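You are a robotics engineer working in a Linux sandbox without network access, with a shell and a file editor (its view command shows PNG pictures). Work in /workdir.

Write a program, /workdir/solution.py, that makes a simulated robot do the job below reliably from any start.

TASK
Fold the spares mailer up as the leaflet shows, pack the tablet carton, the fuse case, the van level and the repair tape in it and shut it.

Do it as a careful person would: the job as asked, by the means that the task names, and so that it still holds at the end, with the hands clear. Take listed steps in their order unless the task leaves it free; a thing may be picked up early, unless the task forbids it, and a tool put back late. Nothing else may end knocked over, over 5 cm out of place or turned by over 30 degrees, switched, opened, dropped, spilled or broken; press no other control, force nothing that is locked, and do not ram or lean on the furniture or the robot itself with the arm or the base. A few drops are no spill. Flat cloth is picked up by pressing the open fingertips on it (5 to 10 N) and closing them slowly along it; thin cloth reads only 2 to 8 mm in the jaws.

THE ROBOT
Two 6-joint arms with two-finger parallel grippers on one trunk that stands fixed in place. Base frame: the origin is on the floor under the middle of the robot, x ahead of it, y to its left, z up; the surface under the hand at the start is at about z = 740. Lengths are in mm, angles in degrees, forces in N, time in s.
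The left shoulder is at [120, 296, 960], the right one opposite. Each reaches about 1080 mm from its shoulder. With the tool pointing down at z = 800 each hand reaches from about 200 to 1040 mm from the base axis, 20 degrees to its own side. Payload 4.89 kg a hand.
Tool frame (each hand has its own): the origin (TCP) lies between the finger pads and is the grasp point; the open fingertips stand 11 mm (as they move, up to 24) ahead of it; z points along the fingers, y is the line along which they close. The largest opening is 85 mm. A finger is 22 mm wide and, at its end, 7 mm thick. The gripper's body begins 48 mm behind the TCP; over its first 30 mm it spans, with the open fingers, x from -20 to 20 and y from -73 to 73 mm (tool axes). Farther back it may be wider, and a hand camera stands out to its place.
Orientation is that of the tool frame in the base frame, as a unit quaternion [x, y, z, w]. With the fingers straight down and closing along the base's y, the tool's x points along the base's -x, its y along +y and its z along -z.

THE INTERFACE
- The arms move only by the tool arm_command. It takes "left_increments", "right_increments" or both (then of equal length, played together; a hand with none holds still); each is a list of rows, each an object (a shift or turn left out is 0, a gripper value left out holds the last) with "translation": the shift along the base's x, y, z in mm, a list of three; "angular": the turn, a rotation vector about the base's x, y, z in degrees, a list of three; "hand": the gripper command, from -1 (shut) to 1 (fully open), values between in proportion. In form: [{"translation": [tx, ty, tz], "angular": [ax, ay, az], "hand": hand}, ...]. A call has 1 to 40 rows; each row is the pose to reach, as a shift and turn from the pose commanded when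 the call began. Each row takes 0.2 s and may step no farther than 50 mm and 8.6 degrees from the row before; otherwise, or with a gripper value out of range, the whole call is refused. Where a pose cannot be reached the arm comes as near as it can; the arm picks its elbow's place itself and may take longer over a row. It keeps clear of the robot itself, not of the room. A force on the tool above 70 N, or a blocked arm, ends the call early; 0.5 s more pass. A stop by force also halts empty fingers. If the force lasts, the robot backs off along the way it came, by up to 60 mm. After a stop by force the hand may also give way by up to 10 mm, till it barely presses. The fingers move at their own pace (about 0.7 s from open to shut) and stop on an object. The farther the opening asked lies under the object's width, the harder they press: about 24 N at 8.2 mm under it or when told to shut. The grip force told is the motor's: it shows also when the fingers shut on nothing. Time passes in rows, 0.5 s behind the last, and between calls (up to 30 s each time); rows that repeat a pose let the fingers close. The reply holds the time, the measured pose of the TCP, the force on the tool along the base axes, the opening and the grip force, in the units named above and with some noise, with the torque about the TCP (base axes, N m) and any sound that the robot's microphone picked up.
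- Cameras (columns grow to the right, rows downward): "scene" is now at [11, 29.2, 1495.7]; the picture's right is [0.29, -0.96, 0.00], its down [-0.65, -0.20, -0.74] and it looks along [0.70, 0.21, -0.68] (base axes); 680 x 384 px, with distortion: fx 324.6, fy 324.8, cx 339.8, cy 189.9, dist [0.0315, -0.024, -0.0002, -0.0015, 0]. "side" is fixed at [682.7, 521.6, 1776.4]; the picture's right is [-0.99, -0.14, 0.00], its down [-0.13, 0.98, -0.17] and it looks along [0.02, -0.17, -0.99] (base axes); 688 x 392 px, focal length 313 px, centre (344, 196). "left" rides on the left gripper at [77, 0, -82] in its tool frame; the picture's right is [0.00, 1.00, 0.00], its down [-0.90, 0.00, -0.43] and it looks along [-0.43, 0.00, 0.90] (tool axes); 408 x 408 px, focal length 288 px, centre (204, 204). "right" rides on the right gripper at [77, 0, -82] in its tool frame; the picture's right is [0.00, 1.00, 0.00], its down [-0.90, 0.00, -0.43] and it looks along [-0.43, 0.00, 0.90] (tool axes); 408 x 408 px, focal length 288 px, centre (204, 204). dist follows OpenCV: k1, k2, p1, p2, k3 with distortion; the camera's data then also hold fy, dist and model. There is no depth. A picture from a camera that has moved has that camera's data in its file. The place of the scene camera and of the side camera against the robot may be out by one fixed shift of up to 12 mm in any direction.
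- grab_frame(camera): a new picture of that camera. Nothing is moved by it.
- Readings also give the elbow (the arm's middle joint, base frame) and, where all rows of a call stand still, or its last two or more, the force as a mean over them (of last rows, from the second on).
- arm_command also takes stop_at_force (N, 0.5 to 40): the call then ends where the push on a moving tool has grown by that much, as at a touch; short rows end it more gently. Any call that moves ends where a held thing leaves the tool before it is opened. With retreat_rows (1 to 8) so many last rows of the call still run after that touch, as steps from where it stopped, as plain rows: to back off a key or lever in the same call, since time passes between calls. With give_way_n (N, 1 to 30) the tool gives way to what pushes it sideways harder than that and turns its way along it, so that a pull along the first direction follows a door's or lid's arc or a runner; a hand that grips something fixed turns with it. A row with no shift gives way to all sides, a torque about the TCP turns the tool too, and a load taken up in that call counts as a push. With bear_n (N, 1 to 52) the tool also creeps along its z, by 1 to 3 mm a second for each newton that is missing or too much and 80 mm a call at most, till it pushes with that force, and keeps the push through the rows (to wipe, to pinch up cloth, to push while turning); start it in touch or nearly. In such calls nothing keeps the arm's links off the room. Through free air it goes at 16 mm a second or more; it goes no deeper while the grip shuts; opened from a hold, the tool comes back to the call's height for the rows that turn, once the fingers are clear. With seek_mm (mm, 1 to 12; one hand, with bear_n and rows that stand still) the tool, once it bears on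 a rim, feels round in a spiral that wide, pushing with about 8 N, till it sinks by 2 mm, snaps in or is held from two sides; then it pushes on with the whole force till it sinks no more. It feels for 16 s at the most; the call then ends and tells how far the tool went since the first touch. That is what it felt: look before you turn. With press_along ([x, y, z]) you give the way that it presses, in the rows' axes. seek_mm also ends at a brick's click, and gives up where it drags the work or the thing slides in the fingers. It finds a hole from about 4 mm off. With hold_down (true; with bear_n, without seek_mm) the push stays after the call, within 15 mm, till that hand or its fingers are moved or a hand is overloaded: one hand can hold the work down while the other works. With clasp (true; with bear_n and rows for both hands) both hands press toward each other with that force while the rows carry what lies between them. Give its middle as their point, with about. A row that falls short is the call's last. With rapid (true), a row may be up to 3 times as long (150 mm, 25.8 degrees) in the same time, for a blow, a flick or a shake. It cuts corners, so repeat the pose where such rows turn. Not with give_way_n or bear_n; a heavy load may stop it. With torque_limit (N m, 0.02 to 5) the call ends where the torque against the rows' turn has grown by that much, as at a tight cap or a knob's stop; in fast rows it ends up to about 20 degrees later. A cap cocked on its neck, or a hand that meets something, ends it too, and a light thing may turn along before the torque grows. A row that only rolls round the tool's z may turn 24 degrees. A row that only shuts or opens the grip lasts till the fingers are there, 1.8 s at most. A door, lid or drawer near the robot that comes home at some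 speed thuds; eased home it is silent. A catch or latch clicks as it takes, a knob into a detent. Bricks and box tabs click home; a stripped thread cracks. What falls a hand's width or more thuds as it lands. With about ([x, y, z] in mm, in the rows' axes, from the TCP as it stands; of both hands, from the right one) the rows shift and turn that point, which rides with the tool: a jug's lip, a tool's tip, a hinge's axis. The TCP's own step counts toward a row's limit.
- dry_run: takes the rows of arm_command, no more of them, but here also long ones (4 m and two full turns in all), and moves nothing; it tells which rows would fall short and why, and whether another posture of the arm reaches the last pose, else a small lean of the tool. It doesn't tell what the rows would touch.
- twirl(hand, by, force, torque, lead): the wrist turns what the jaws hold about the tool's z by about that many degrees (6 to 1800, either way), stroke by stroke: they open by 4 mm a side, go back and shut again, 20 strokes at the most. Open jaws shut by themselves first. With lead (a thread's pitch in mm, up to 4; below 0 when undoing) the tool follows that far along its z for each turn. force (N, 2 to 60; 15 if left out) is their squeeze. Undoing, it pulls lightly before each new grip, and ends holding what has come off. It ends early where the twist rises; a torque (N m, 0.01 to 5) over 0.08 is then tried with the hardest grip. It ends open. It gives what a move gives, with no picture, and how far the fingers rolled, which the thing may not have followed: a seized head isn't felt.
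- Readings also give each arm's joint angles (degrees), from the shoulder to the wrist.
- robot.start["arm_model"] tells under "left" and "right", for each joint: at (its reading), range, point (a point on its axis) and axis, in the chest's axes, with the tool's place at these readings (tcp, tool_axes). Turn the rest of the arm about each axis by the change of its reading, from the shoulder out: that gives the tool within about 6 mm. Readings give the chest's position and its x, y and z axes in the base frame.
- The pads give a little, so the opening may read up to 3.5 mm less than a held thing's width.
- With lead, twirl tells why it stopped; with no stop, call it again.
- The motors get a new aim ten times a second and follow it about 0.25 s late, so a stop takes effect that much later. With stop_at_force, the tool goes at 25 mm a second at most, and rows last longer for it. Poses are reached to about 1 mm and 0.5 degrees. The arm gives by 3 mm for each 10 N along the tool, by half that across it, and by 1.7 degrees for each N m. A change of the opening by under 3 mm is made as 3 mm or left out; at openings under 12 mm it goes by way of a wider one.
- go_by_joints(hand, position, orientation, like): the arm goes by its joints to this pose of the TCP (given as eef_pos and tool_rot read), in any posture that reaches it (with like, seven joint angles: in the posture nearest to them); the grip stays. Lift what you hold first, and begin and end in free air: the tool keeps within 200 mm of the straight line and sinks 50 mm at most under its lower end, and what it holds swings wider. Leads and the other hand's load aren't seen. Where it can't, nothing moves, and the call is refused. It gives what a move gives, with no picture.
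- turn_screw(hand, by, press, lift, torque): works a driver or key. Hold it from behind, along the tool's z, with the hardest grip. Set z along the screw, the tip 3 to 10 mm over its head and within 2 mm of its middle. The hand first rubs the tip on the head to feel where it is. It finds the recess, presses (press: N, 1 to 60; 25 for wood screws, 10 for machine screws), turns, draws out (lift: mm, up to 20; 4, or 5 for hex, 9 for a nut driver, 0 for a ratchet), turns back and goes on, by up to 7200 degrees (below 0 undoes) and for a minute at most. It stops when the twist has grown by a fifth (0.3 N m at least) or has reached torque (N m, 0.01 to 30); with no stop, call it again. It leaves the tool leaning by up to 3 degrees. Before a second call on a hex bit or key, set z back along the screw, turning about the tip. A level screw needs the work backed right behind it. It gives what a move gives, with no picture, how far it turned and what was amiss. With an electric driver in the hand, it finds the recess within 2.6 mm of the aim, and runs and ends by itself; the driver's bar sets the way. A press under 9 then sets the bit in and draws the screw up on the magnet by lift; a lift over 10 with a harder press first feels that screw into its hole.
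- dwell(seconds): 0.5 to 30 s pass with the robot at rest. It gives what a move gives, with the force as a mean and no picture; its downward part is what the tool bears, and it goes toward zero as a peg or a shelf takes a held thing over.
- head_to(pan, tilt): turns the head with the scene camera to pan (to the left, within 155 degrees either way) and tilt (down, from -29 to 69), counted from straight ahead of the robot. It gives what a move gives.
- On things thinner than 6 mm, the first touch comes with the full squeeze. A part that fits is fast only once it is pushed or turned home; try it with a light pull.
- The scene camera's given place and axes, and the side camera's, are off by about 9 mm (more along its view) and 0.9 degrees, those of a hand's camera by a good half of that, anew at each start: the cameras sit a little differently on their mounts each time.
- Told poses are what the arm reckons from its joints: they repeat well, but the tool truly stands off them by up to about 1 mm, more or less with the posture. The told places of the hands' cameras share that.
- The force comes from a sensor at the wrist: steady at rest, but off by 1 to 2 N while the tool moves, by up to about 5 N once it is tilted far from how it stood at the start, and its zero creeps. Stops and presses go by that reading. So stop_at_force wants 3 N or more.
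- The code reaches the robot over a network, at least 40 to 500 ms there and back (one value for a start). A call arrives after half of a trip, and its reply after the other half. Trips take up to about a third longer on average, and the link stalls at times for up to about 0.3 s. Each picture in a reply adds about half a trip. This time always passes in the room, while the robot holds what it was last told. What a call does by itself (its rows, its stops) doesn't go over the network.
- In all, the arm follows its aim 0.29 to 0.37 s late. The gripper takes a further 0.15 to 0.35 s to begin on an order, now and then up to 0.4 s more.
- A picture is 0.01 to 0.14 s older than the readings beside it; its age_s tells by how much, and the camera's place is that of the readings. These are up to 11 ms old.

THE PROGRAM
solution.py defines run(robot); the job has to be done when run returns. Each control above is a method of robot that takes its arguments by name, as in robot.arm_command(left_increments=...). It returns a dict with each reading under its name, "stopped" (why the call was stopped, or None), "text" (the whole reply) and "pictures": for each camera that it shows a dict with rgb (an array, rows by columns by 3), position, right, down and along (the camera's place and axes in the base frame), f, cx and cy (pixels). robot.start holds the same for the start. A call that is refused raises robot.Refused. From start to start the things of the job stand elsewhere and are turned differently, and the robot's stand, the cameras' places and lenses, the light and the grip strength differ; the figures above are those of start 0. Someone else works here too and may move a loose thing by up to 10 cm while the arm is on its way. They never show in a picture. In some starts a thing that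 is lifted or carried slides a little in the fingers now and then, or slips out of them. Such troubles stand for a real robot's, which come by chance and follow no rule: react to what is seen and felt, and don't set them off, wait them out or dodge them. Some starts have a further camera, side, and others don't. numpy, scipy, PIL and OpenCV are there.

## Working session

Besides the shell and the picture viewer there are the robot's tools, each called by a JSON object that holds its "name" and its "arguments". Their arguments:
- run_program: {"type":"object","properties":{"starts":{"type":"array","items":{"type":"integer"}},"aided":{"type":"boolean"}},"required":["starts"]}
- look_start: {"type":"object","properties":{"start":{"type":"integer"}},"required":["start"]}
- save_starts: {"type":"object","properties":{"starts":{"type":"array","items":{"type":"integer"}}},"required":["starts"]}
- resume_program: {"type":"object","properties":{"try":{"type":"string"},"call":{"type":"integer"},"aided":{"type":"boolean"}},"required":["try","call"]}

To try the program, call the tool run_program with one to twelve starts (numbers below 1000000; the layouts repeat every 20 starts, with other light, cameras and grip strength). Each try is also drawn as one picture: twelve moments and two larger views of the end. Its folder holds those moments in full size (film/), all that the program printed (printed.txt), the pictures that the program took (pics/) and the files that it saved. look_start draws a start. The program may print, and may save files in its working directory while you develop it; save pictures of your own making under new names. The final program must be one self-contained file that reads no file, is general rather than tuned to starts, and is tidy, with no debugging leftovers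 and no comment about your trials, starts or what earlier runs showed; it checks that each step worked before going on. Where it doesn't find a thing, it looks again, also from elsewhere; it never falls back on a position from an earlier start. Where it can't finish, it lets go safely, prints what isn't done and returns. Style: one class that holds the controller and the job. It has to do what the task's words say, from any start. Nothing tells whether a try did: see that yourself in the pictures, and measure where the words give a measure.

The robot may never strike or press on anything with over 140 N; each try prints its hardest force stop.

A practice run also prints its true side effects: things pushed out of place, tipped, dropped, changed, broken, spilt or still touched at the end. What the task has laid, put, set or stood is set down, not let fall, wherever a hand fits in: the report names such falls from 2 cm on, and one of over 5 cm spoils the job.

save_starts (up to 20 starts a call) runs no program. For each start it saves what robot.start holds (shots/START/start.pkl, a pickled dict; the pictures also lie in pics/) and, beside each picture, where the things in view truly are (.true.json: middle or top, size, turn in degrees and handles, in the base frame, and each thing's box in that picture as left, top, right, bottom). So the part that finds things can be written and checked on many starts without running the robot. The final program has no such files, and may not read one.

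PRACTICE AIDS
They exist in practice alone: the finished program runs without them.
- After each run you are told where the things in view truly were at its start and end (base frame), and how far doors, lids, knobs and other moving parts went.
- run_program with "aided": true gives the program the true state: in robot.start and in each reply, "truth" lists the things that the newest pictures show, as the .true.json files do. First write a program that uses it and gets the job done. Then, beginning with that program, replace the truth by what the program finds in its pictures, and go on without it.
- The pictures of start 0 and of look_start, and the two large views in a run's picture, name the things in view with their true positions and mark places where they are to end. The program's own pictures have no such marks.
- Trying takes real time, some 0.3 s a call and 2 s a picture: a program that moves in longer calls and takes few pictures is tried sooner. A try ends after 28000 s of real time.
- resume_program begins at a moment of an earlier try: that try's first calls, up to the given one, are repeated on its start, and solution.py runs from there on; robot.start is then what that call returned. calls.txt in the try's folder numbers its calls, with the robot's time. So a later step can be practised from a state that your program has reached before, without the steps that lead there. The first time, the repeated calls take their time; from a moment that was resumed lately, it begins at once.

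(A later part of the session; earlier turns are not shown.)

```bash
cd /workdir/dev; cat motion.py see0.py see1.py
```

```text
    # ------------------------------------------------------------------ moving the arms

    def measured(self, hand):
        return (np.array(self.readings[hand + "_eef_pos"], float),
                Rotation.from_quat(self.readings[hand + "_tool_rot"]).as_matrix())

    def opening(self, hand):
        return self.readings[hand + "_grip_width"]

    def force(self, hand):
        return np.array(self.readings[hand + "_wrist_force"], float)

    def rows(self, hand, path):
        """Cuts a path into rows that the arm accepts."""
        last, rows = self.aim[hand], []
        for pose in path:
            spin = Rotation.from_matrix(pose.R @ last.R.T).as_rotvec()
            roll = abs(spin @ last.R[:, 2]) > 0.9999 * np.linalg.norm(spin)
            still = np.linalg.norm(pose.p - last.p) < 0.01
            most = 22.0 if roll and still and pose.pace == FAST else min(8.3, pose.pace / 2.5)
            count = max(np.linalg.norm(pose.p - last.p) / pose.pace, np.degrees(np.linalg.norm(spin)) / most)
            count = max(1, int(np.ceil(count - 1e-6)))
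            gap = last.gap if pose.gap is None else pose.gap
            for t in np.arange(1, count + 1) / count:
                rows.append(Pose(last.p + (pose.p - last.p) * t,
                                 Rotation.from_rotvec(spin * t).as_matrix() @ last.R, gap))
            last = rows[-1]
        return rows

    def increments(self, hand, rows):
        start = self.aim[hand]
        return [{"translation": (row.p - start.p).round(3).tolist(),
                 "angular": Rotation.from_matrix(row.R @ start.R.T).as_rotvec(degrees=True).round(4).tolist(),
                 "hand": float(np.clip(2 * row.gap / OPEN - 1, -1, 1))} for row in rows]

    def move(self, paths, **options):
        """Plays one path for each hand named, together.  Returns why they were stopped, if so."""
        todo = {hand: self.rows(hand, path) for hand, path in paths.items()}
        while any(todo.values()):
            count = min(40, max(map(len, todo.values())))
            batch = {hand: (rows + rows[-1:] * 40)[:count] for hand, rows in todo.items() if rows}
            self.readings = self.robot.arm_command(
                **{hand + "_increments": self.increments(hand, rows) for hand, rows in batch.items()}, **options)
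            stop = self.readings["stopped"]
            for hand, rows in batch.items():
                self.aim[hand] = rows[-1]
                todo[hand] = todo[hand][count:]
            if stop:
                row = re.search(r"row (\d+)", stop)
                row = min(int(row.group(1)), count) if row else count
                for hand, rows in batch.items():
                    self.aim[hand] = Pose(*self.measured(hand), rows[row - 1].gap)
                if "left the tool" not in stop:
                    return stop
                todo = {hand: self.rows(hand, rows[row - 1:] + todo[hand]) for hand, rows in batch.items()}
            elif "bear_n" in options:
                for hand in batch:
                    self.aim[hand] = Pose(*self.measured(hand), self.aim[hand].gap)
        return None

    def go(self, hand, *path, **options):
        return self.move({hand: path}, **options)

    def jaws(self, hand, gap):
        self.go(hand, self.aim[hand]._replace(gap=gap))

    def raised(self, hand, height, **changes):
        """The hand's present aim, moved straight up until it is this high over the table."""
        pose = self.aim[hand]
        return shifted(pose, UP * max(0.0, TABLE + height - pose.p[2]), **{"pace": FAST, **changes})

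    def touch_down(self, hand, depth, force=4.0):
        """Lowers the hand by at most `depth` until it meets something.  Tells whether it did."""
        return bool(self.go(hand, shifted(self.aim[hand], -UP * depth, pace=3.0), stop_at_force=force))

    # ------------------------------------------------------------------ poses on the mailer

    def world(self, *point):
        return self.origin + turn(UP, self.yaw) @ vec(*point)

    def along(self, *direction):
        return turn(UP, self.yaw) @ vec(*direction)

    def tip(self, point, z, x, gap=SHUT, pace=FAST):
        """The pose that has the shut fingertips at a point of the mailer's frame."""
        rotation = turn(UP, self.yaw) @ axes(z, x)
        return Pose(self.world(*point) - rotation[:, 2] * finger_length(SHUT), rotation, gap, pace)

    def open_tips(self, point, z, x, gap, pace=FAST):
        """The pose that has this point midway between the fingertips, as they stand at this opening."""
        return self.tip(vec(*point) + unit(z) * (finger_length(SHUT) - finger_length(gap)), z, x, gap, pace)

    def leaning(self, side, point, lean, gap=SHUT, pace=FAST, x=(0, -1, 0)):
        """As `tip`, with the hand leaning out toward its own side."""
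        return self.tip(point, (-side * sind(lean), 0, -cosd(lean)), x, gap, pace)

    def lookout(self, side, gap=SHUT):
        """Where a hand waits, clear of the mailer and with its camera on it."""
        return self.leaning(side, (side * 110, -60, 195), 20, gap)

    # ------------------------------------------------------------------ seeing

    def picture(self, camera):
        return self.robot.grab_frame(camera=camera)["pictures"][camera]

    @staticmethod
    def project(shot, points):
        """Where points show in a picture: columns, rows and depths."""
        view = (points - np.array(shot["position"])) @ np.array([shot["right"], shot["down"], shot["along"]]).T
        depth = view[..., 2]
        x, y = (np.clip(view[..., i] / np.maximum(depth, 1), -1.5, 1.5) for i in (0, 1))
        k1, k2, p1, p2, k3 = shot.get("dist", (0,) * 5)
        r2 = x * x + y * y
        gain = 1 + r2 * (k1 + r2 * (k2 + r2 * k3))
        x, y = (x * gain + 2 * p1 * x * y + p2 * (r2 + 2 * x * x), y * gain + p1 * (r2 + 2 * y * y) + 2 * p2 * x * y)
        return shot["f"] * x + shot["cx"] - 0.5, shot.get("fy", shot["f"]) * y + shot["cy"] - 0.5, depth

    def plan_view(self, shot, xs, ys, height=0.0):
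        """A picture laid out on a level grid: its points, their colours and which are in view."""
        x, y = np.meshgrid(xs, ys, indexing="ij")
        points = np.dstack([x, y, np.full(x.shape, TABLE + height)])
        u, v, depth = self.project(shot, points)
        rows, columns = shot["rgb"].shape[:2]
        colours = cv2.remap(shot["rgb"], u.astype("f4"), v.astype("f4"), cv2.INTER_LINEAR).astype("f4")
        return points, colours, (u > 1) & (v > 1) & (u < columns - 2) & (v < rows - 2) & (depth > 1)

    def find_table(self, shot):
        """Finds the table's near corner, the way its front edge runs and what stands on it."""
        points, colours, seen = self.plan_view(shot, np.arange(100, 1400, 4.0), np.arange(-800, 900, 4.0))
        colours = cv2.GaussianBlur(colours, (0, 0), 1) + 4
        centre = vec(680, 0, TABLE)
        middle = seen & (np.linalg.norm(points - centre, axis=2) < 200)
        warmth = np.log(colours[..., 0] / colours[..., 2])
        wood = seen & (warmth > 0.62 * np.median(warmth[middle])) & (colours[..., 0] > 0.3 * np.median(colours[middle, 0]))
        labels, _ = ndimage.label(ndimage.binary_opening(wood, iterations=2))
        top = ndimage.binary_fill_holes(labels == np.bincount(labels[middle & (labels > 0)]).argmax())
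        hull = cv2.fillPoly(np.zeros(top.shape, "u1"), [cv2.convexHull(np.argwhere(top)[:, ::-1].astype("i4"))], 1)
        rim = (top & ~ndimage.binary_erosion(top) & ndimage.binary_erosion(seen, iterations=3)
               & ~ndimage.binary_erosion(hull, iterations=25))

        def sides(angle):
            found = []
            for outward in (heading(angle + 90), heading(angle + 180), heading(angle - 90)):
                offsets = (points[rim] - centre) @ outward
                votes = ndimage.gaussian_filter1d(np.histogram(offsets, 500, (0, 1000))[0].astype(float), 2)
                found.append((votes.max() ** 2, 2 * votes.argmax() + 1))
            return np.array(found).T

        angle = max(np.arange(-30, 90, 0.5), key=lambda a: sides(a)[0].sum())
        front, end, back = sides(angle)[1]
        self.edge, self.inward, self.depth = heading(angle), heading(angle - 90), front + back
        self.corner = centre - self.inward * front - self.edge * end
        on_table = self.inside_table(points) > 25
        standing = ndimage.binary_opening(on_table & seen & ~top, iterations=2)
        self.fixtures = cKDTree(np.vstack([points[standing & ~ndimage.binary_erosion(standing)][:, :2], (3000, 0)]))

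    def survey(self):
        down = axes(-UP, (-1, 0, 0))
        self.move({"left": [Pose(vec(430, 620, 1030), down, OPEN)], "right": [Pose(vec(420, -330, 1060), down, OPEN)]})
        self.readings = self.robot.head_to(pan=8, tilt=47)
        shot = self.picture("scene")
        self.find_table(shot)
        self.workplace = self.choose_workplace()


    @staticmethod
    def on_table(shot, pixels):
        """The points of the table top that show at these pixels of a hand's camera."""
        slopes = (pixels + 0.5 - (shot["cx"], shot["cy"])) / shot["f"]
        rays = slopes @ np.array([shot["right"], shot["down"]]) + shot["along"]
        return shot["position"] + rays * ((TABLE - shot["position"][2]) / rays[:, 2:])

    @staticmethod
    def remounted(shot, error):
        """A picture's data, put right for a shift and a turn of the camera on its mount."""
        frame = np.column_stack([shot["right"], shot["down"], shot["along"]])
        right, down, along = (frame @ Rotation.from_rotvec(error[3:], degrees=True).as_matrix()).T
        return {**shot, "position": shot["position"] + frame @ error[:3], "right": right, "down": down, "along": along}

    def mount_error(self, shots, centre):
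        """The error of a camera's mount that makes its pictures of the table agree."""
        views = []
        for shot in shots:
            points, colours, seen = self.plan_view(shot, centre[0] + np.arange(-330, 330.0), centre[1] + np.arange(-330, 330.0))
            usable = ndimage.binary_erosion(seen & brownish(colours, seen) & (self.inside_table(points) > 10), iterations=14)
            grey = np.log(colours.sum(2) + 12)
            detail = cv2.GaussianBlur(grey, (0, 0), 1.2) - cv2.GaussianBlur(grey, (0, 0), 7)
            views.append((np.clip(128 + 900 * detail, 0, 255).astype("u1"), usable))
        pairs = []
        for (a, (first, here)), (b, (second, there)) in combinations(enumerate(views), 2):
            marks = cv2.goodFeaturesToTrack(first, 150, 0.02, 9, mask=(here & there).astype("u1"), blockSize=9)
            if marks is None:
                continue
            moved = cv2.calcOpticalFlowPyrLK(first, second, marks, None, winSize=(21, 21), maxLevel=2)[0]
            back = cv2.calcOpticalFlowPyrLK(second, first, moved, None, winSize=(21, 21), maxLevel=2)[0]
            good = np.linalg.norm(back - marks, axis=2)[:, 0] < 0.3
            pairs.append([(i, np.column_stack(self.project(shots[i], points[0, 0] + np.pad(at[good, 0, ::-1], ((0, 0), (0, 1))))[:2]))
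                          for i, at in ((a, marks), (b, moved))])

        def gaps(error):
            spots = [[self.on_table(self.remounted(shots[i], error), pixels) for i, pixels in pair] for pair in pairs]
            return np.concatenate([(a - b)[:, :2].ravel() for a, b in spots] + [error / (5, 5, 5, 0.6, 0.6, 0.6)])

        error = np.zeros(6)
        for scale in (3.0, 0.5):
            error = optimize.least_squares(gaps, error, loss="cauchy", f_scale=scale).x
        return error, np.sum(abs(gaps(error)) < 0.7) // 2, gaps

    def mailer_edges(self, angles, eye):
        """The card's edges that can be seen from `eye`: points, directions and panels, in the mailer's frame."""
        frames = folded(angles)
        points = np.vstack([EDGES[name][0] @ R.T + p for name, (R, p) in frames.items()])
        directions = np.vstack([EDGES[name][1] @ R.T for name, (R, _) in frames.items()])
        owners = np.concatenate([[name] * len(EDGES[name][0]) for name in frames])
        shown = np.ones(len(points), bool)
        for name, (R, p) in frames.items():
            start, end = (points - p) @ R - UP * CARD / 2, (eye - p) @ R - UP * CARD / 2
            crossing = start + (end - start) * (start[:, 2] / (start[:, 2] - end[2] + 1e-9))[:, None]
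            corners = np.array(PANELS[name][3])
            sides = np.roll(corners, -1, 0) - corners
            offsets = crossing[:, None, :2] - corners
            turns = sides[:, 0] * offsets[..., 1] - sides[:, 1] * offsets[..., 0]
            shown &= ~((start[:, 2] * end[2] < 0) & ((turns > 0).all(1) | (turns < 0).all(1)))
        return points[shown], directions[shown], owners[shown]

    def edge_match(self, shot, field, edges, origin, yaw):
        """How well each edge point agrees with the picture, with the mailer at this place."""
        rotation = turn(UP, yaw)
        u, v, _ = self.project(shot, origin + np.array([edges[0], edges[0] + edges[1]]) @ rotation.T)
        run = u[1] - u[0] + 1j * (v[1] - v[0])
        seen = cv2.remap(field, u[:1].astype("f4"), v[:1].astype("f4"), cv2.INTER_LINEAR)[0]
        return -((seen[:, 0] + 1j * seen[:, 1]) * np.conj(run / abs(run)) ** 2).real

    def search_mailer(self, shot, centre, radius, yaws, cell):
        """The likeliest place of the mailer over a wide area, by its level edges."""
        points, directions, _ = self.mailer_edges(self.angles, (shot["position"] - centre) @ turn(UP, np.mean(yaws)))
        steps = np.arange(-radius - 300, radius + 300, cell)
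        half = int(300 / cell)
        layers = []
        for height in (2.0, 60.0):
            chosen = (abs(points[:, 2] - height) < 5) & (abs(directions[:, 2]) < 0.2)
            if chosen.any():
                _, colours, seen = self.plan_view(shot, centre[0] + steps, centre[1] + steps, height)
                layers.append((chosen, cv2.GaussianBlur(edge_field(colours, seen), (0, 0), 3.5 / cell)))
        places = []
        for yaw in yaws:
            rotation, score = turn(UP, yaw), 0
            for chosen, field in layers:
                i, j, _ = np.round(points[chosen] @ rotation.T / cell + half).astype(int).T
                dx, dy, _ = rotation @ directions[chosen].T
                stencil = np.zeros((2 * half + 1, 2 * half + 1, 2), "f4")
                stencil[i, j] = np.column_stack([dx * dx - dy * dy, -2 * dx * dy])
                score = score + cv2.matchTemplate(field, stencil, cv2.TM_CCORR)
            i, j = np.unravel_index(score.argmax(), score.shape)
            places.append((score.max(), centre + vec(steps[i + half], steps[j + half], 0), yaw))
        return sorted(places, key=lambda place: -place[0])

    def fit_mailer(self, shot, field, origin, yaw):
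        """Improves a guess at the mailer's place.  Returns the score and the place."""
        edges = self.mailer_edges(self.angles, (shot["position"] - origin) @ turn(UP, yaw))
        change = np.zeros(3)
        for blur, step in ((3.0, 4.0), (1.0, 1.5)):
            soft = cv2.GaussianBlur(field, (0, 0), blur)
            best = optimize.minimize(
                lambda c: -self.edge_match(shot, soft, edges, origin + vec(c[0], c[1], 0), yaw + c[2] / 2).mean(), change,
                method="Nelder-Mead", options={"initial_simplex": change + step * np.eye(4, 3), "xatol": 0.05})
            change = best.x
        return -best.fun, origin + vec(change[0], change[1], 0), yaw + change[2] / 2

    def measure_crease(self, shot, field, name, angles):
        """The one of these angles at which a panel fits the picture best, and how well it does."""
        soft, eye = cv2.GaussianBlur(field, (0, 0), 1.3), (shot["position"] - self.origin) @ turn(UP, self.yaw)
        scores = []
        for angle in angles:
            edges = self.mailer_edges({**self.angles, name: angle}, eye)
            scores.append(self.edge_match(shot, soft, edges, self.origin, self.yaw).sum())
        return angles[np.argmax(scores)], max(scores) - np.median(scores)
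```

```bash
cd /workdir/dev; cat fold.py
```

```text
    # ------------------------------------------------------------------ bringing the blank into reach

    def inside_table(self, points):
        """How far points lie inside the table's outline."""
        local = (np.atleast_2d(points)[..., :2] - self.corner[:2]) @ np.array([self.edge[:2], self.inward[:2]]).T
        return np.minimum(local.min(-1), self.depth - local[..., 1])

    def clearance(self, points, but=None):
        """The least distance from points to the leaflet and to the things that lie about."""
        points = np.atleast_2d(points)[:, :2]
        gaps = [self.fixtures.query(points)[0].min()]
        for name, (centre, yaw) in self.items.items():
            if name != but:
                beyond = abs((points - centre[:2]) @ turn(UP, yaw)[:2, :2]) - vec(*ITEMS[name][:2]) / 2
                gaps.append((np.hypot(*np.maximum(beyond, 0).T) + np.minimum(beyond.max(1), 0)).min())
        return min(gaps)

    def choose_workplace(self):
        """A place that both hands reach, with table under the mailer and room from the leaflet."""
        facing = turn(UP, -90)
        borne = np.array([(x, y, 0) for x, y in ((98, -57), (-98, -57), (140, -15), (-140, -15))]) @ facing.T
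        swept = np.vstack([BLANK, [(x, y, 0) for x in (250, 320) for y in (-40, 40)]]) @ facing.T

        def cost(place):
            return (np.linalg.norm((place - vec(520, 0, TABLE)) * (1.5, 1, 1))
                    + 5 * max(0, 40 - self.inside_table(place + borne).min())
                    + 3 * max(0, 620 - self.depth + (place - self.corner) @ self.inward)
                    + 5 * max(0, 50 - self.fixtures.query((place + swept)[:, :2])[0].min()))

        return min((vec(x, y, TABLE) for x in range(440, 601, 10) for y in range(-100, 121, 10)), key=cost)

    def route(self, grip, origin, yaw):
        """Places for the blank, held at `grip`, on the clearest of a few ways to a new place."""
        start, end = self.world(*grip), origin + turn(UP, yaw) @ grip
        swing = wrap(yaw - self.yaw)
        t = np.linspace(0, 1, 13)[1:]
        ways = [[(start + (end - start) * a - self.inward * bow * np.sin(np.pi * a), self.yaw + swing * b)
                 for a, b in zip(t ** (1 / lag), t ** lag)] for bow in (0, 25) for lag in (1, 1.4, 0.7, 2, 0.5)]

        def room(way):
            return min(40, min(self.clearance(p + (BLANK - grip) @ turn(UP, a).T) for p, a in way))

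        return max(ways, key=room)

    def carry(self, hand, grip, origin, yaw, lift):
        """Draws the blank over the table by the part that the hand holds."""
        held, start = self.aim[hand], self.world(*grip)
        path = [shifted(held, UP * lift, pace=SLOW)]
        for point, angle in self.route(grip, origin, yaw):
            path.append(shifted(swung(held, start, UP, angle - self.yaw), point - start + UP * lift, pace=35.0))
        self.origin, self.yaw = origin, yaw
        self.go(hand, *path, path[-1])

    def slide_out(self, hinge):
        """Slides the blank until this point of a crease lies just beyond the table's edge."""
        share = 0.54
        for _ in range(8):
            excess = (self.world(*hinge) - self.corner) @ self.inward + 12
            if -18 < excess < 12:
                return
            spot, stroke = self.world(0, 30, CARD), np.clip(excess / share, -150, 150)
            outward = unit(vec(*(spot[:2] - ARM_AXIS["left"]), 0))
            rotation = axes(outward * sind(30) - UP * cosd(30), -outward)
            touch = Pose(spot + UP * 5.5 - rotation[:, 2] * finger_length(SHUT), rotation, SHUT)
            self.go("left", shifted(touch, UP * 90), shifted(touch, UP * 25), shifted(touch, UP * 4, pace=SLOW))
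            self.touch_down("left", 14)
            end = shifted(self.aim["left"], -self.inward * stroke, pace=6.0)
            self.go("left", self.aim["left"], end, end, bear_n=6, press_along=[0, 0, -1])
            before = self.origin
            self.origin = self.origin - self.inward * stroke * share
            self.go("left", shifted(self.aim["left"], UP * 15, pace=SLOW), self.overlook(self.world(0, 20, 0)))
            self.locate("left")
            share = np.clip((before - self.origin) @ self.inward / stroke, 0.45, 1.0)
        raise RuntimeError("the blank would not slide to the table's edge")

    def overlook(self, point, height=250.0, azimuth=180.0, gap=OPEN):
        """A pose with the tool straight down and the hand's camera on a point of the table."""
        out = heading(azimuth)
        return Pose(point + UP * height + out * (0.477 * (height + 82) - 77), axes(-UP, out), gap)

    def flap_pose(self, hinge, out, angle, gap, back=0.0, pace=FAST):
        """The pose of a hand that pinches a flap from its free edge, the flap raised by `angle`."""
        radial = vec(*out) * cosd(angle) + UP * sind(angle)
        return self.tip(vec(*hinge) + radial * (24 + back), -radial, np.cross(UP, out), gap, pace)

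    def pinch_overhang(self, hinge, out):
        """Takes hold of a flap that stands out over the table's edge."""
        clear = self.flap_pose(hinge, out, 30, OPEN, back=70)
        self.go("left", shifted(clear, UP * 130), clear, clear, self.flap_pose(hinge, out, 30, OPEN, pace=15.0))
        self.jaws("left", SHUT)

    def front_wall_arc(self, first, last, step=8.0, pace=FAST):
        """The way of the left hand as it turns the front wall, which it pinches, about its crease."""
        return [self.flap_pose(FRONT_GRIP, (0, -1, 0), angle, SHUT, pace=pace)
                for angle in np.linspace(first, last, int(np.ceil(abs(last - first) / step)) + 1)[1:]]

    def fetch_blank(self):
        self.slide_out(FRONT_GRIP)
        self.pinch_overhang(FRONT_GRIP, (0, -1, 0))
        self.go("left", *self.front_wall_arc(30, 90, step=4.0))
        self.angles["front"] = 90.0
        self.note("front folded")
        self.carry("left", FRONT_GRIP, self.workplace, -90.0, 12)

    # ------------------------------------------------------------------ folding

    def wait(self, seconds):
        self.readings = self.robot.dwell(seconds=seconds)

    def crease_front_wall(self):
        """Holds the front wall far past square for a while, so that it will stay standing."""
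        self.go("left", self.flap_pose(FRONT_GRIP, (0, -1, 0), 90, SHUT, pace=SLOW), *self.front_wall_arc(90, 141, 6.0))
        self.wait(16)
        self.note("front creased", "scene")
        self.go("left", *self.front_wall_arc(141, 90, 3.0))

    def fold_ear(self, side, end):
        """Sweeps a front (`end` -1) or back (+1) ear well past square, so that it stays in."""
        def at(angle):
            reach = np.interp(angle, (40, 100, 150), (35, 31, 35))
            x = 95 + reach * cosd(angle) + 6.5 * sind(angle)
            y = 56.5 - reach * sind(angle) + 12.5 * cosd(angle)
            skew = np.interp(angle, (50, 140), (0, 32)) * (end > 0)
            return self.tip((side * x, end * y, 15), (-side * cosd(skew), sind(skew), -1), (0, -1, 0), pace=BRISK)

        hand = HAND[side]
        start = self.leaning(side, (side * 130, end * 84, 15), 45, pace=BRISK)
        outside = shifted(start, self.along(side * 38, 0, 14), pace=FAST)
        sweep = [at(angle) for angle in np.linspace(0, 162, 19)]
        self.go(hand, self.leaning(side, (side * 175, 0, 110), 40), self.leaning(side, (side * 170, end * 50, 60), 45),
                outside, start, *sweep)
        self.wait(4)
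        self.note("ear held", "scene")
        self.go(hand, *sweep[-3:6:-2], self.leaning(side, (side * 165, end * 20, 60), 45), self.lookout(side))
        self.angles[f"{hand} {'back' if end > 0 else 'front'} ear"] = 84.0
        self.note("ear", hand, "scene")

    def pinch_front_wall(self, side, gap, lean):
        grip = self.leaning(side, (side * 20, -57.5, 22 if lean > 10 else 31), lean, gap, SLOW, x=(side, 0, 0))
        self.go(HAND[side], *[shifted(grip, -grip.R[:, 2] * back, pace=FAST) for back in (110, 50)], grip)
        self.jaws(HAND[side], SHUT)
        self.angles["front"] = 90.0

    def back_wall_pose(self, angle, gap, back=0.0, pace=BRISK):
        """The left hand pinching the end of the back wall, across its ear."""
        radial = vec(0, cosd(angle), sind(angle))
        z = vec(sind(70), 0, 0) - radial * cosd(70)
        return self.tip(vec(-76, 56.5, 1.5) + 26 * radial - z * back, z, radial, gap, pace)

    def tipped(self, pose, side, angle, foot=220.0):
        """Where a pose gets to when the mailer is tipped so that this side rises."""
        return swung(pose, self.world(-side * foot, 0, 0), self.along(0, -side, 0), angle)

    def raise_back_wall(self):
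        """The right hand tips the blank by its front wall; the left takes the back wall up."""
        def lifted(pose, tip, sag):
            return self.tipped(swung(pose, self.world(0, -56.5, 1.5), self.along(-1, 0, 0), sag), -1, tip)

        level = self.aim["right"]._replace(pace=SLOW)
        beside = lifted(self.back_wall_pose(0, 44.0, back=95, pace=FAST), 15, 4)
        self.move({"right": [self.tipped(level, -1, 15)],
                   "left": [self.leaning(-1, (-200, 20, 200), 45, x=(0, 1, 1)), shifted(beside, UP * 40), beside]})
        self.note("tipped", "left", "scene")
        self.go("left", lifted(self.back_wall_pose(0, 44.0), 15, 4))
        self.jaws("left", SHUT)
        self.note("back pinched", "left", "scene")
        self.go("left", *[lifted(self.back_wall_pose(angle, SHUT), 15, 4 - angle / 22.5) for angle in np.linspace(4, 90, 22)])
        self.note("back up", "left", "scene")
        tips = np.linspace(13.5, 0, 10)
        self.move({"right": [self.tipped(level._replace(pace=FAST), -1, tip) for tip in tips],
                   "left": [lifted(self.back_wall_pose(90, SHUT), tip, 0) for tip in tips]})
        self.angles["back"] = 90.0
        self.note("back set", "left", "scene")

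    def side_wall_path(self, side):
        """Raises a side flap from below, rolls its inner wall over and squeezes the two together."""
        path = []
        for angle in np.linspace(22, 90, 10):
            clear = np.interp(angle, (20, 45, 90), (21, 15, 9.5))
            x, z = vec(98.2, 1.5) + 102 * vec(cosd(angle), sind(angle)) + clear * vec(sind(angle), -cosd(angle))
            path.append(self.leaning(side, (side * x, 0, z), np.interp(angle, (50, 90), (45, 30)), pace=BRISK))
        for bend in np.linspace(12, 150, 13):
            lean = np.interp(bend, (0, 50, 110, 150), (30, 18, 13, 3))
            finger = (vec(97.2, 59.6) + 6.8 * vec(-sind(bend / 2), cosd(bend / 2))
                      + np.interp(bend, (110, 150), (37, 46)) * vec(-sind(bend), cosd(bend))
                      + np.interp(bend, (0, 40), (10, 4)) * vec(cosd(bend), sind(bend)))
            behind = np.interp(bend, (0, 30, 90, 130, 150), (100, 114, 112, 104, 102))
            gap = np.clip((behind - finger[0]) / cosd(lean) - 3, 0, OPEN)
            x, z = (finger + (gap / 2 + 3) * vec(cosd(lean), -sind(lean))
                    - (finger_length(SHUT) - finger_length(gap)) * vec(sind(lean), cosd(lean)))
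            path += [self.leaning(side, (side * x, 0, z), lean, gap, SLOW)]
        for gap, rise in ((26, 1), (19, 2.5), (13, 3), (0, 1), (0, -2), (0, -5), (0, -8), (0, -11), (0, -3)):
            path += [self.leaning(side, (side * (100.5 - max(gap, 10) / 2), 0, z + rise), 0, gap, SLOW)] * 2
        return path

    def roll_side_wall(self, side):
        """The other hand, which grips a wall, tips the mailer so this one gets under the flap."""
        hand, other = HAND[side], HAND[-side]
        level = self.aim[other]._replace(pace=SLOW)
        tipped = self.tipped(level, side, 6.5) if side > 0 else self.tipped(level, side, 8.3, foot=99.0)
        beside = self.leaning(side, (side * 245, 0, 11), 45, pace=SLOW)
        self.move({other: [tipped], hand: [shifted(beside, UP * 110, pace=FAST), shifted(beside, UP * 25, pace=FAST),
                                           beside, beside]})
        self.note("tipped", hand)
        self.go(hand, self.leaning(side, (side * 205, 0, 11), 45, pace=SLOW),
                self.leaning(side, (side * 202, 0, 18), 45, pace=SLOW))
        self.go(other, shifted(level, -UP * 1.5))
        self.note("under", hand, other)
        path = self.side_wall_path(side)
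        for a, b in ((0, 23), (23, 33), (33, 37), (37, 39), (39, 41)):
            self.go(hand, *path[a:b])
            self.note(f"side {b}", "scene")
        self.angles.update({f"{hand} {part}": 90.0 for part in
                            ("outer wall", "wall top", "inner wall", "front ear", "back ear")})
        self.note("squeezed", other)

    def let_go(self, side, gap, back=70.0):
        hand = HAND[side]
        self.jaws(hand, gap)
        clear = shifted(self.aim[hand], -self.aim[hand].R[:, 2] * back, pace=BRISK)
        self.go(hand, clear, shifted(clear, self.along(0, -60, 60) * (back > 70), pace=FAST), self.lookout(side, gap))

    def bring_nearer(self):
        self.go("right", self.rest_pose(1))
        for name in sorted(("tablet carton", "fuse case"), key=lambda n: np.linalg.norm(self.items[n][0][:2] - ARM_AXIS["left"])):
            self.set_aside(name, "left")
        self.travel("left", self.lookout(-1))
        self.go("right", self.lookout(1))

    def fold(self):
        self.crease_front_wall()
        self.go("right", self.lookout(1))
        self.locate("right")
        self.fold_ear(1, -1)
        self.let_go(-1, 36.0)
        self.locate("left")
        self.bring_nearer()
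        self.locate("right")
        self.pinch_front_wall(1, 44.0, 25)
        self.fold_ear(-1, -1)
        self.raise_back_wall()
        self.let_go(1, 36.0)
        self.locate("right")
        self.fold_ear(1, 1)
        self.roll_side_wall(1)
        self.let_go(-1, 30.0, back=90.0)
        self.locate("left")
        self.fold_ear(-1, 1)
        self.roll_side_wall(-1)
        self.let_go(1, 36.0)
        self.let_go(-1, 36.0)
        self.locate("right")
        self.locate("left")
```

```bash
cd /workdir/dev; cat pack.py shut.py aid.py r1.py r3.py
```

```text
    # ------------------------------------------------------------------ handling the things

    @staticmethod
    def spare_reach(hand, pose):
        """How far the arm is from being stretched straight, or folded right up, in this pose."""
        wrist = pose.p - 242 * pose.R[:, 2] - vec(*ARM_AXIS[hand], 960)
        offset = np.degrees(np.arcsin(min(1, 127 / np.hypot(*wrist[:2]))))
        out = heading(bearing(wrist) + (offset if hand == "left" else -offset))
        joint = wrist - 100 * unit(np.cross(pose.R[:, 2], np.cross(UP, out)))
        stretch = np.hypot(joint @ out, joint[2])
        return min(817 - stretch, stretch - 135)

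    def plan_grasp(self, name, hand, packing=False):
        """The plainest grasp of a thing within the hand's reach, or None."""
        centre, yaw = self.items[name]
        length, width, height = ITEMS[name]
        home = bearing(ARM_AXIS[hand] - centre[:2])
        round_one = length == width
        options = []
        for quarter, skew, tilt, off_centre in product(range(4), (0, -10, 10, -20, 20, -30, 30),
                                                       (20, 14) if packing else (0, 12, 22, 30, 37, 43), (0, 1)):
            if packing and (quarter % 2 or off_centre):
                continue
            along, span = (width, length) if quarter % 2 else (length, width)
            square = (home if round_one else yaw) + 90 * quarter
            gap = span if round_one else span / cosd(skew) + 22 * abs(sind(skew) / cosd(skew))
            out = heading(square + skew)
            if gap > 69 or abs(wrap(square + skew - home)) > 105 or (round_one and off_centre):
                continue
            rotation = axes(-out * sind(tilt) - UP * cosd(tilt), out)
            tips = (centre + heading(square) * off_centre * (along / 2 - 17)
                    + UP * max(height - 12, 4 + 11 * sind(tilt)))
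            pose = Pose(tips - rotation[:, 2] * finger_length(span), rotation, min(OPEN, gap + 26))
            if min(self.spare_reach(hand, shifted(pose, UP * rise)) for rise in (0, 40)) > 7:
                fingers = [tips + rotation[:, 1] * way * (pose.gap / 2 + 7) + out * back
                           for way in (-1, 1) for back in (-8, 8, 8 + tilt / 2)]
                crowding = max(0, 16 - self.clearance(fingers, name))
                cost = abs(tilt - 20 * packing) + (0.1 if round_one else 1.5) * abs(skew) + 6 * off_centre + 30 * (quarter % 2) + 8 * crowding
                upright = tilt == 0 and quarter % 2 == 0 and not off_centre
                options.append((cost, Grasp(pose, span, upright, 90 * quarter + skew)))
        return min(options, key=lambda option: option[0])[1] if options else None

    def look_at_item(self, name, hand):
        centre = self.items[name][0]
        out = unit(vec(*(ARM_AXIS[hand] - centre[:2]), 0))
        for slant in range(0, 45, 4):
            pose = swung(self.overlook(centre, 130, bearing(out)), centre, np.cross(UP, out), slant)
            pose = shifted(pose, UP * max(0, TABLE + 130 - pose.p[2]))
            if self.spare_reach(hand, pose) > 15:
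                break
        self.travel(hand, pose)
        self.find_item(name, hand)

    def travel(self, hand, goal, height=None):
        """Goes up, across and down to a pose, high enough to pass over the mailer as it stands."""
        height = height or (265.0 if self.angles["back"] else 150.0)
        start = self.aim[hand]
        way = [shifted(pose, UP * max(0.0, TABLE + height - pose.p[2]), pace=FAST) for pose in (start, goal)]
        for i, pose in enumerate(way):
            while self.spare_reach(hand, pose) < 10 and np.linalg.norm(ARM_AXIS[hand] - pose.p[:2]) > 600:
                pose = shifted(pose, 10 * unit(vec(*(ARM_AXIS[hand] - pose.p[:2]), 0)))
            way[i] = pose
        self.go(hand, way[0], way[0], way[1], way[1], goal)

    def pick(self, name, hand, packing=False):
        """Takes a thing up.  Returns the grasp."""
        self.look_at_item(name, hand)
        grasp = self.plan_grasp(name, hand, packing)
        near = shifted(grasp.pose, UP * 22 - grasp.pose.R[:, 2] * 10)
        self.go(hand, shifted(near, -near.R[:, 2] * 50), near, near, grasp.pose._replace(pace=SLOW))
        self.jaws(hand, grasp.span - (6 if name == 'repair tape' else 9))
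        self.go(hand, shifted(self.aim[hand], UP * 25, pace=SLOW))
        self.note("picked " + name)
        return grasp

    def put(self, name, hand, grasp, place, azimuth, play=20.0):
        """Sets the thing in the hand down with its middle over `place` and the camera toward `azimuth`."""
        centre, yaw = self.items[name]
        swing = azimuth - bearing(grasp.pose.R[:, 0])
        goal = shifted(swung(grasp.pose, centre, UP, swing), place - centre, gap=None)
        above = shifted(goal, UP * 75 + heading(azimuth) * 15)
        self.travel(hand, above)
        self.go(hand, shifted(goal, UP * 30, pace=BRISK), shifted(goal, UP * 5, pace=SLOW))
        self.touch_down(hand, 9, 3.0)
        self.note("set " + name)
        self.jaws(hand, grasp.span + play)
        self.go(hand, shifted(self.aim[hand], UP * 30, pace=SLOW), shifted(self.aim[hand], UP * 95 + heading(azimuth) * 20))
        self.items[name] = (vec(*place[:2], TABLE), azimuth - grasp.twist + 10 * round(wrap(grasp.twist, 90) / 10))

    def free_spot(self, name, hand):
        """A place in easy reach where neither the blank nor a hand at work will pass."""
        lanes = [(side * x, y, 0) for side in HAND for x in (270, 320, 370) for y in (-40, 40)]
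        busy = [self.workplace + np.vstack([BLANK, lanes]) @ turn(UP, -90).T]
        busy += [p + BLANK @ turn(UP, a).T for p, a in self.route(vec(0, 0, 0), self.workplace, -90.0)]
        busy = cKDTree(np.vstack(busy + [self.origin + BLANK @ turn(UP, self.yaw).T])[:, :2])
        places = [vec(x, y, TABLE) for x in range(340, 900, 20) for y in range(-500, 700, 20)]
        places = [p for p in places if 430 < np.linalg.norm(p[:2] - ARM_AXIS[hand]) < 865
                  and (p - self.corner) @ self.inward < self.depth - 190
                  and self.inside_table(p)[0] > 60 and self.fixtures.query(p[:2])[0] > 110]
        return max(places, key=lambda p: min(busy.query(p[:2])[0], 90) + 1.5 * min(self.clearance(p, name), 80)
                   - 0.05 * np.linalg.norm(p - self.workplace))

    def set_aside(self, name, hand):
        place = self.free_spot(name, hand)
        grasp = self.pick(name, hand)
        self.put(name, hand, grasp, place, bearing(ARM_AXIS[hand] - place[:2]))
        if MOCK: print('   aside',name,place,'tilt',round(np.degrees(np.arccos(-grasp.pose.R[2,2]))),grasp[1:])

    def stow(self, name, hand):
        """Puts a thing in its place in the mailer."""
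        grasp = self.pick(name, hand, packing=True)
        self.put(name, hand, grasp, self.world(*STOWAGE[name]), self.yaw - 90, play=5.0)
        self.note("stowed " + name, hand)

    def rest_pose(self, side):
        return self.leaning(side, (side * 270, -70, 230), 15)

    def pack(self):
        for name in ITEMS:
            side = min(HAND, key=lambda s: np.linalg.norm(self.items[name][0][:2] - ARM_AXIS[HAND[s]]))
            self.go(HAND[-side], self.raised(HAND[-side], 200), self.rest_pose(-side))
            self.stow(name, HAND[side])

    # ------------------------------------------------------------------ shutting

    def flap_roll(self, crease, flat, lean_to, tilt, deepest):
        """The way of a hand that folds a flap of the upright lid forward and squeezes it against the lid.

        `flat` is the way the flap points at first; the hand leans by `tilt` toward `lean_to`.
        """
        flat, lean_to, forward = vec(*flat), vec(*lean_to), vec(0, -1, 0)
        z = -flat * cosd(tilt) - lean_to * sind(tilt)
        x = lean_to * cosd(tilt) - flat * sind(tilt)
        path = []
        for angle in np.linspace(-30, deepest, 21):
            clear = 1.5 + max(13.5 * cosd(angle) - 7 * sind(angle), 6.3 * cosd(angle), 0)
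            ahead, out = 30 * sind(angle) - clear * cosd(angle), 30 * cosd(angle) + clear * sind(angle)
            gap = max(ahead + np.interp(angle, (110, 145), (17, 1.5)), 14 if angle < 90 else 0)
            tips = vec(*crease) + flat * out + forward * (ahead - gap / 2) - x * 11 * (tilt > 0)
            path.append(self.open_tips(tips, z, x, gap, SLOW))
        return path

    def crease_flap(self, hand, path):
        self.go(hand, shifted(path[0], -path[0].R[:, 2] * 70, pace=FAST), path[0]._replace(pace=BRISK), *path[1:8])
        self.note("flap begun", "scene")
        self.go(hand, *path[8:14])
        self.note("flap half", "scene")
        self.go(hand, *path[14:])
        self.wait(4)
        self.note("flap squeezed", "scene")
        back = [pose._replace(pace=BRISK) for pose in path[-3:10:-2]]
        self.go(hand, *back, shifted(back[-1], -back[-1].R[:, 2] * 60))
        self.note("flap free", "scene")

    def fold_tuck_flap(self):
        """The left hand holds the lid by its edge while the right one creases the tuck flap."""
        def at(back, gap, pace=FAST):
            z = vec(cosd(25), 0, -sind(25))
            return self.tip(vec(-77, LID_PLANE, 106) - z * back, z, UP, gap, pace)

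        self.move({"right": [self.lookout(1)], "left": [self.leaning(-1, (-200, 0, 210), 45, 60.0), at(100, 60.0), at(0, 60.0, BRISK)]})
        self.jaws("left", SHUT)
        self.note("lid pinched", "scene", "right")
        path = self.flap_roll((-35, LID_PLANE, 169.2), UP, (1, 0, 0), 0, 170)
        self.go("right", self.leaning(1, (60, -20, 270), 0, x=(1, -1, 0)))
        self.crease_flap("right", path)
        self.go("right", shifted(self.aim["right"], self.along(60, -90, 0), pace=FAST))

    def fold_wing(self, side):
        hand = HAND[side]
        path = self.flap_roll((side * 87, LID_PLANE, 106), (side, 0, 0), UP, 45, 158)
        self.go(hand, self.leaning(side, (side * 200, 30, 190), 45, x=(-side, 0, 1)))
        self.crease_flap(hand, path)
        self.angles[hand + " wing"] = 92.0
        self.go(hand, self.lookout(side))

    def lid_pose(self, elevation, lean, gap, pace=BRISK):
        """The right hand with one finger on the lid, near its edge, and the other before the tuck flap."""
        outward, normal = vec(0, -cosd(elevation), sind(elevation)), vec(0, sind(elevation), cosd(elevation))
        touch = vec(0, 59, 59.8) + 84 * outward + 1.5 * normal
        return self.open_tips(touch - gap / 2 * vec(0, cosd(lean), sind(lean)), (0, sind(lean), -cosd(lean)), (1, 0, 0), gap, pace)

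    def shut_lid(self):
        """Brings the lid down with the tuck flap held in, so that it passes behind the front wall."""
        wide = shifted(self.lid_pose(92, -30, 66.0), self.along(0, 10, -3))
        self.go("right", self.leaning(1, (120, 40, 260), 20, x=(1, 0, 0)), shifted(wide, -wide.R[:, 2] * 70, pace=FAST),
                wide, wide, self.lid_pose(90, -28, 34.0, SLOW))
        self.note("straddled", "scene", "left")
        for a, b in ((85, 70), (65, 50), (45, 35), (31, 22)):
            self.go("right", *[self.lid_pose(e, 62 - e, 34.0, SLOW) for e in np.linspace(a, b, 4)])
            self.note(f"lid {b}", "scene", "left")
        self.go("right", *[self.lid_pose(21, lean, gap, SLOW) for lean, gap in ((30, 40.0), (20, 50.0), (10, 60.0), (0, 66.0))],
                *[self.lid_pose(e, 0, 66.0, 5.0) for e in (14, 8, 3)])
        self.note("lid down", "scene", "left")
        self.touch_down("right", 12, 15.0)
        self.wait(3)
        self.note("lid pressed", "scene", "left")
        self.go("right", shifted(self.aim["right"], UP * 30, pace=SLOW), self.lookout(1))
        self.note("released", "scene", "left")
        self.wait(20)
        self.note("later", "scene", "left", "right")

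    def shut(self):
        self.fold_tuck_flap()
        self.pinch_front_wall(1, 30.0, 5)
        self.go("right", shifted(self.aim["right"], -UP * 5, pace=SLOW))
        self.jaws("left", 60.0)
        self.go("left", shifted(self.aim["left"], -self.aim["left"].R[:, 2] * 100))
        self.fold_wing(-1)
        self.let_go(1, 30.0)
        self.locate("right")
        self.pinch_front_wall(-1, 30.0, 5)
        self.go("left", shifted(self.aim["left"], -UP * 5, pace=SLOW))
        self.fold_wing(1)
        self.let_go(-1, 30.0)
        self.go("left", self.rest_pose(-1))
        self.locate("left")
        self.shut_lid()


import builtins
LOG=[]
def print(*a):
    LOG.append(' '.join(str(x) for x in a))
    if MOCK: builtins.print(*a)
    else: open('log.txt','w').write('\n'.join(LOG)+'\n')
MOCK=False
NAMES={'front wall':'front','back wall':'back','tuck flap':'tuck','left lid wing':'left wing','right lid wing':'right wing'}
class Spy:
    def __init__(s,robot):
        s._r=robot; s.start=robot.start; s.Refused=robot.Refused; s.tr={}; s.n=0; s.fresh={}; s.take(robot.start); s.log=[]
    def take(s,o):
        s.fresh={}
        for t in o.get('truth',[]) or []:
            n=t['name'].replace('spares mailer ',''); n=NAMES.get(n,n); s.tr[n]=t; s.fresh[n]=t
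    def __getattr__(s,name):
        f=getattr(s._r,name)
        def call(**kw):
            o=f(**kw); s.take(o); s.n+=1
            if o.get('stopped') and not MOCK: print('   STOP',s.n,o['stopped'][:130])
            for l in o.get('text','').split('\n'):
                if any(w in l for w in ('short','sound','click','thud','heard')): print('   TEXT',s.n,l[:200])
            return o
        return call
def short(n): return ''.join(w[0] for w in n.split()) if ' ' in n else n
class Aided(MailerJob):
    def __init__(s,robot):
        super().__init__(Spy(robot)); s.shots=[]
    def picture(s,camera):
        shot=super().picture(camera)
        import json
        if type(s.robot._r).__name__!='Mock':
            s.shots.append(dict(n=s.robot.n,camera=camera,position=list(map(float,shot['position'])),truth=dict(s.robot.fresh),alltruth=dict(s.robot.tr),origin=None if s.origin is None else list(s.origin),yaw=s.yaw,angles=dict(s.angles),items={k:[list(v[0]),v[1]] for k,v in s.items.items()},readings={k:v for k,v in s.readings.items() if k not in('pictures','truth','arm_model','text')},caller=[f.function for f in __import__('inspect').stack()[1:4]]))
            json.dump(s.shots,open('shots.json','w'),default=lambda o:np.asarray(o).tolist())
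        return shot
    def note(s,tag,*cams):
        for c in cams: s.picture(c)
        m=s.robot.tr['spares mailer']; r=s.readings
        err='' if s.origin is None else 'off %s %.0f'%((turn(UP,-s.yaw)@(vec(*m['centre'])-s.origin)).round(0),wrap(m['yaw']-s.yaw))
        print(f"{s.robot.n} t{r['t']:.0f} {tag}: {err} tilt {m['tilt']}",' '.join(f"{short(k)}={t['now']:.0f}" for k,t in s.robot.fresh.items() if 'now' in t and abs(t['now'])>1),'| L',s.force('left').round(0),s.opening('left'),'R',s.force('right').round(0),s.opening('right'))
    def locate(s,hand):
        s.note('locate',hand); s.settruth()
    def settruth(s):
        m=s.robot.tr['spares mailer']; s.origin=vec(*m['centre'][:2],TABLE); s.yaw=m['yaw']
    def find_item(s,name,hand):
        s.picture(hand); t=s.robot.tr[name]; s.items[name]=(vec(*t['centre'][:2],TABLE),t['yaw'])
    def survey(s):
        super().survey(); s.settruth()
        for n in ITEMS:
            t=s.robot.tr[n]; s.items[n]=(vec(*t['centre'][:2],TABLE),t['yaw'])
        print('table',s.corner,bearing(s.edge),s.depth,'work',s.workplace)
np.set_printoptions(suppress=True,precision=1)
def resumed(robot,cam=None,work=None):
    j=Aided(robot)
    j.corner=vec(0,3000,TABLE); j.edge=heading(0); j.inward=heading(-90); j.depth=6000; j.fixtures=cKDTree([(3000,0)])
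    for h in ('left','right'):
        if j.opening(h)<13: j.aim[h]=j.aim[h]._replace(gap=0.0)
    j.picture('scene'); j.settruth(); j.workplace=j.origin
    for n in ITEMS:
        if n in j.robot.tr: t=j.robot.tr[n]; j.items[n]=(vec(*t['centre'][:2],TABLE),t['yaw'])
    return j
def run(robot):
    j=Aided(robot); j.survey()
    j.set_aside('van level','right'); j.set_aside('repair tape','right')
    j.go('right',j.raised('right',200),Pose(j.workplace+vec(60,-260,230),axes(-UP,(-1,0,0)),SHUT))
    j.go('left',j.overlook(j.world(0,40,0))); j.locate('left')
    j.fetch_blank()
    j.note('carried')
    j.fold()
    j.pack()
    j.move({'left':[j.raised('left',200),j.lookout(-1)],'right':[j.raised('right',200),j.lookout(1)]}); j.locate('left')
    j.shut()
def run(robot):
    j=Aided(robot); j.survey()
    park={h:j.aim[h] for h in HAND.values()}
    c=j.corner+j.edge*380+j.inward*280
    for h in ('right','left'):
        for off,az,ht in (((-50,50),135,230),((60,0),180,190),((-50,-50),225,230),((0,0),180,270)):
            p=j.overlook(c+vec(*off,0),ht,az); j.go(h,p,p); j.picture(h)
        if h=='right':
            for n in ('van level','repair tape'): j.look_at_item(n,h)
            j.travel(h,park[h])
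    j.go('left',j.overlook(j.world(0,40,0))); j.picture('left')
    for n in ('tablet carton','fuse case'): j.look_at_item(n,'left')
```

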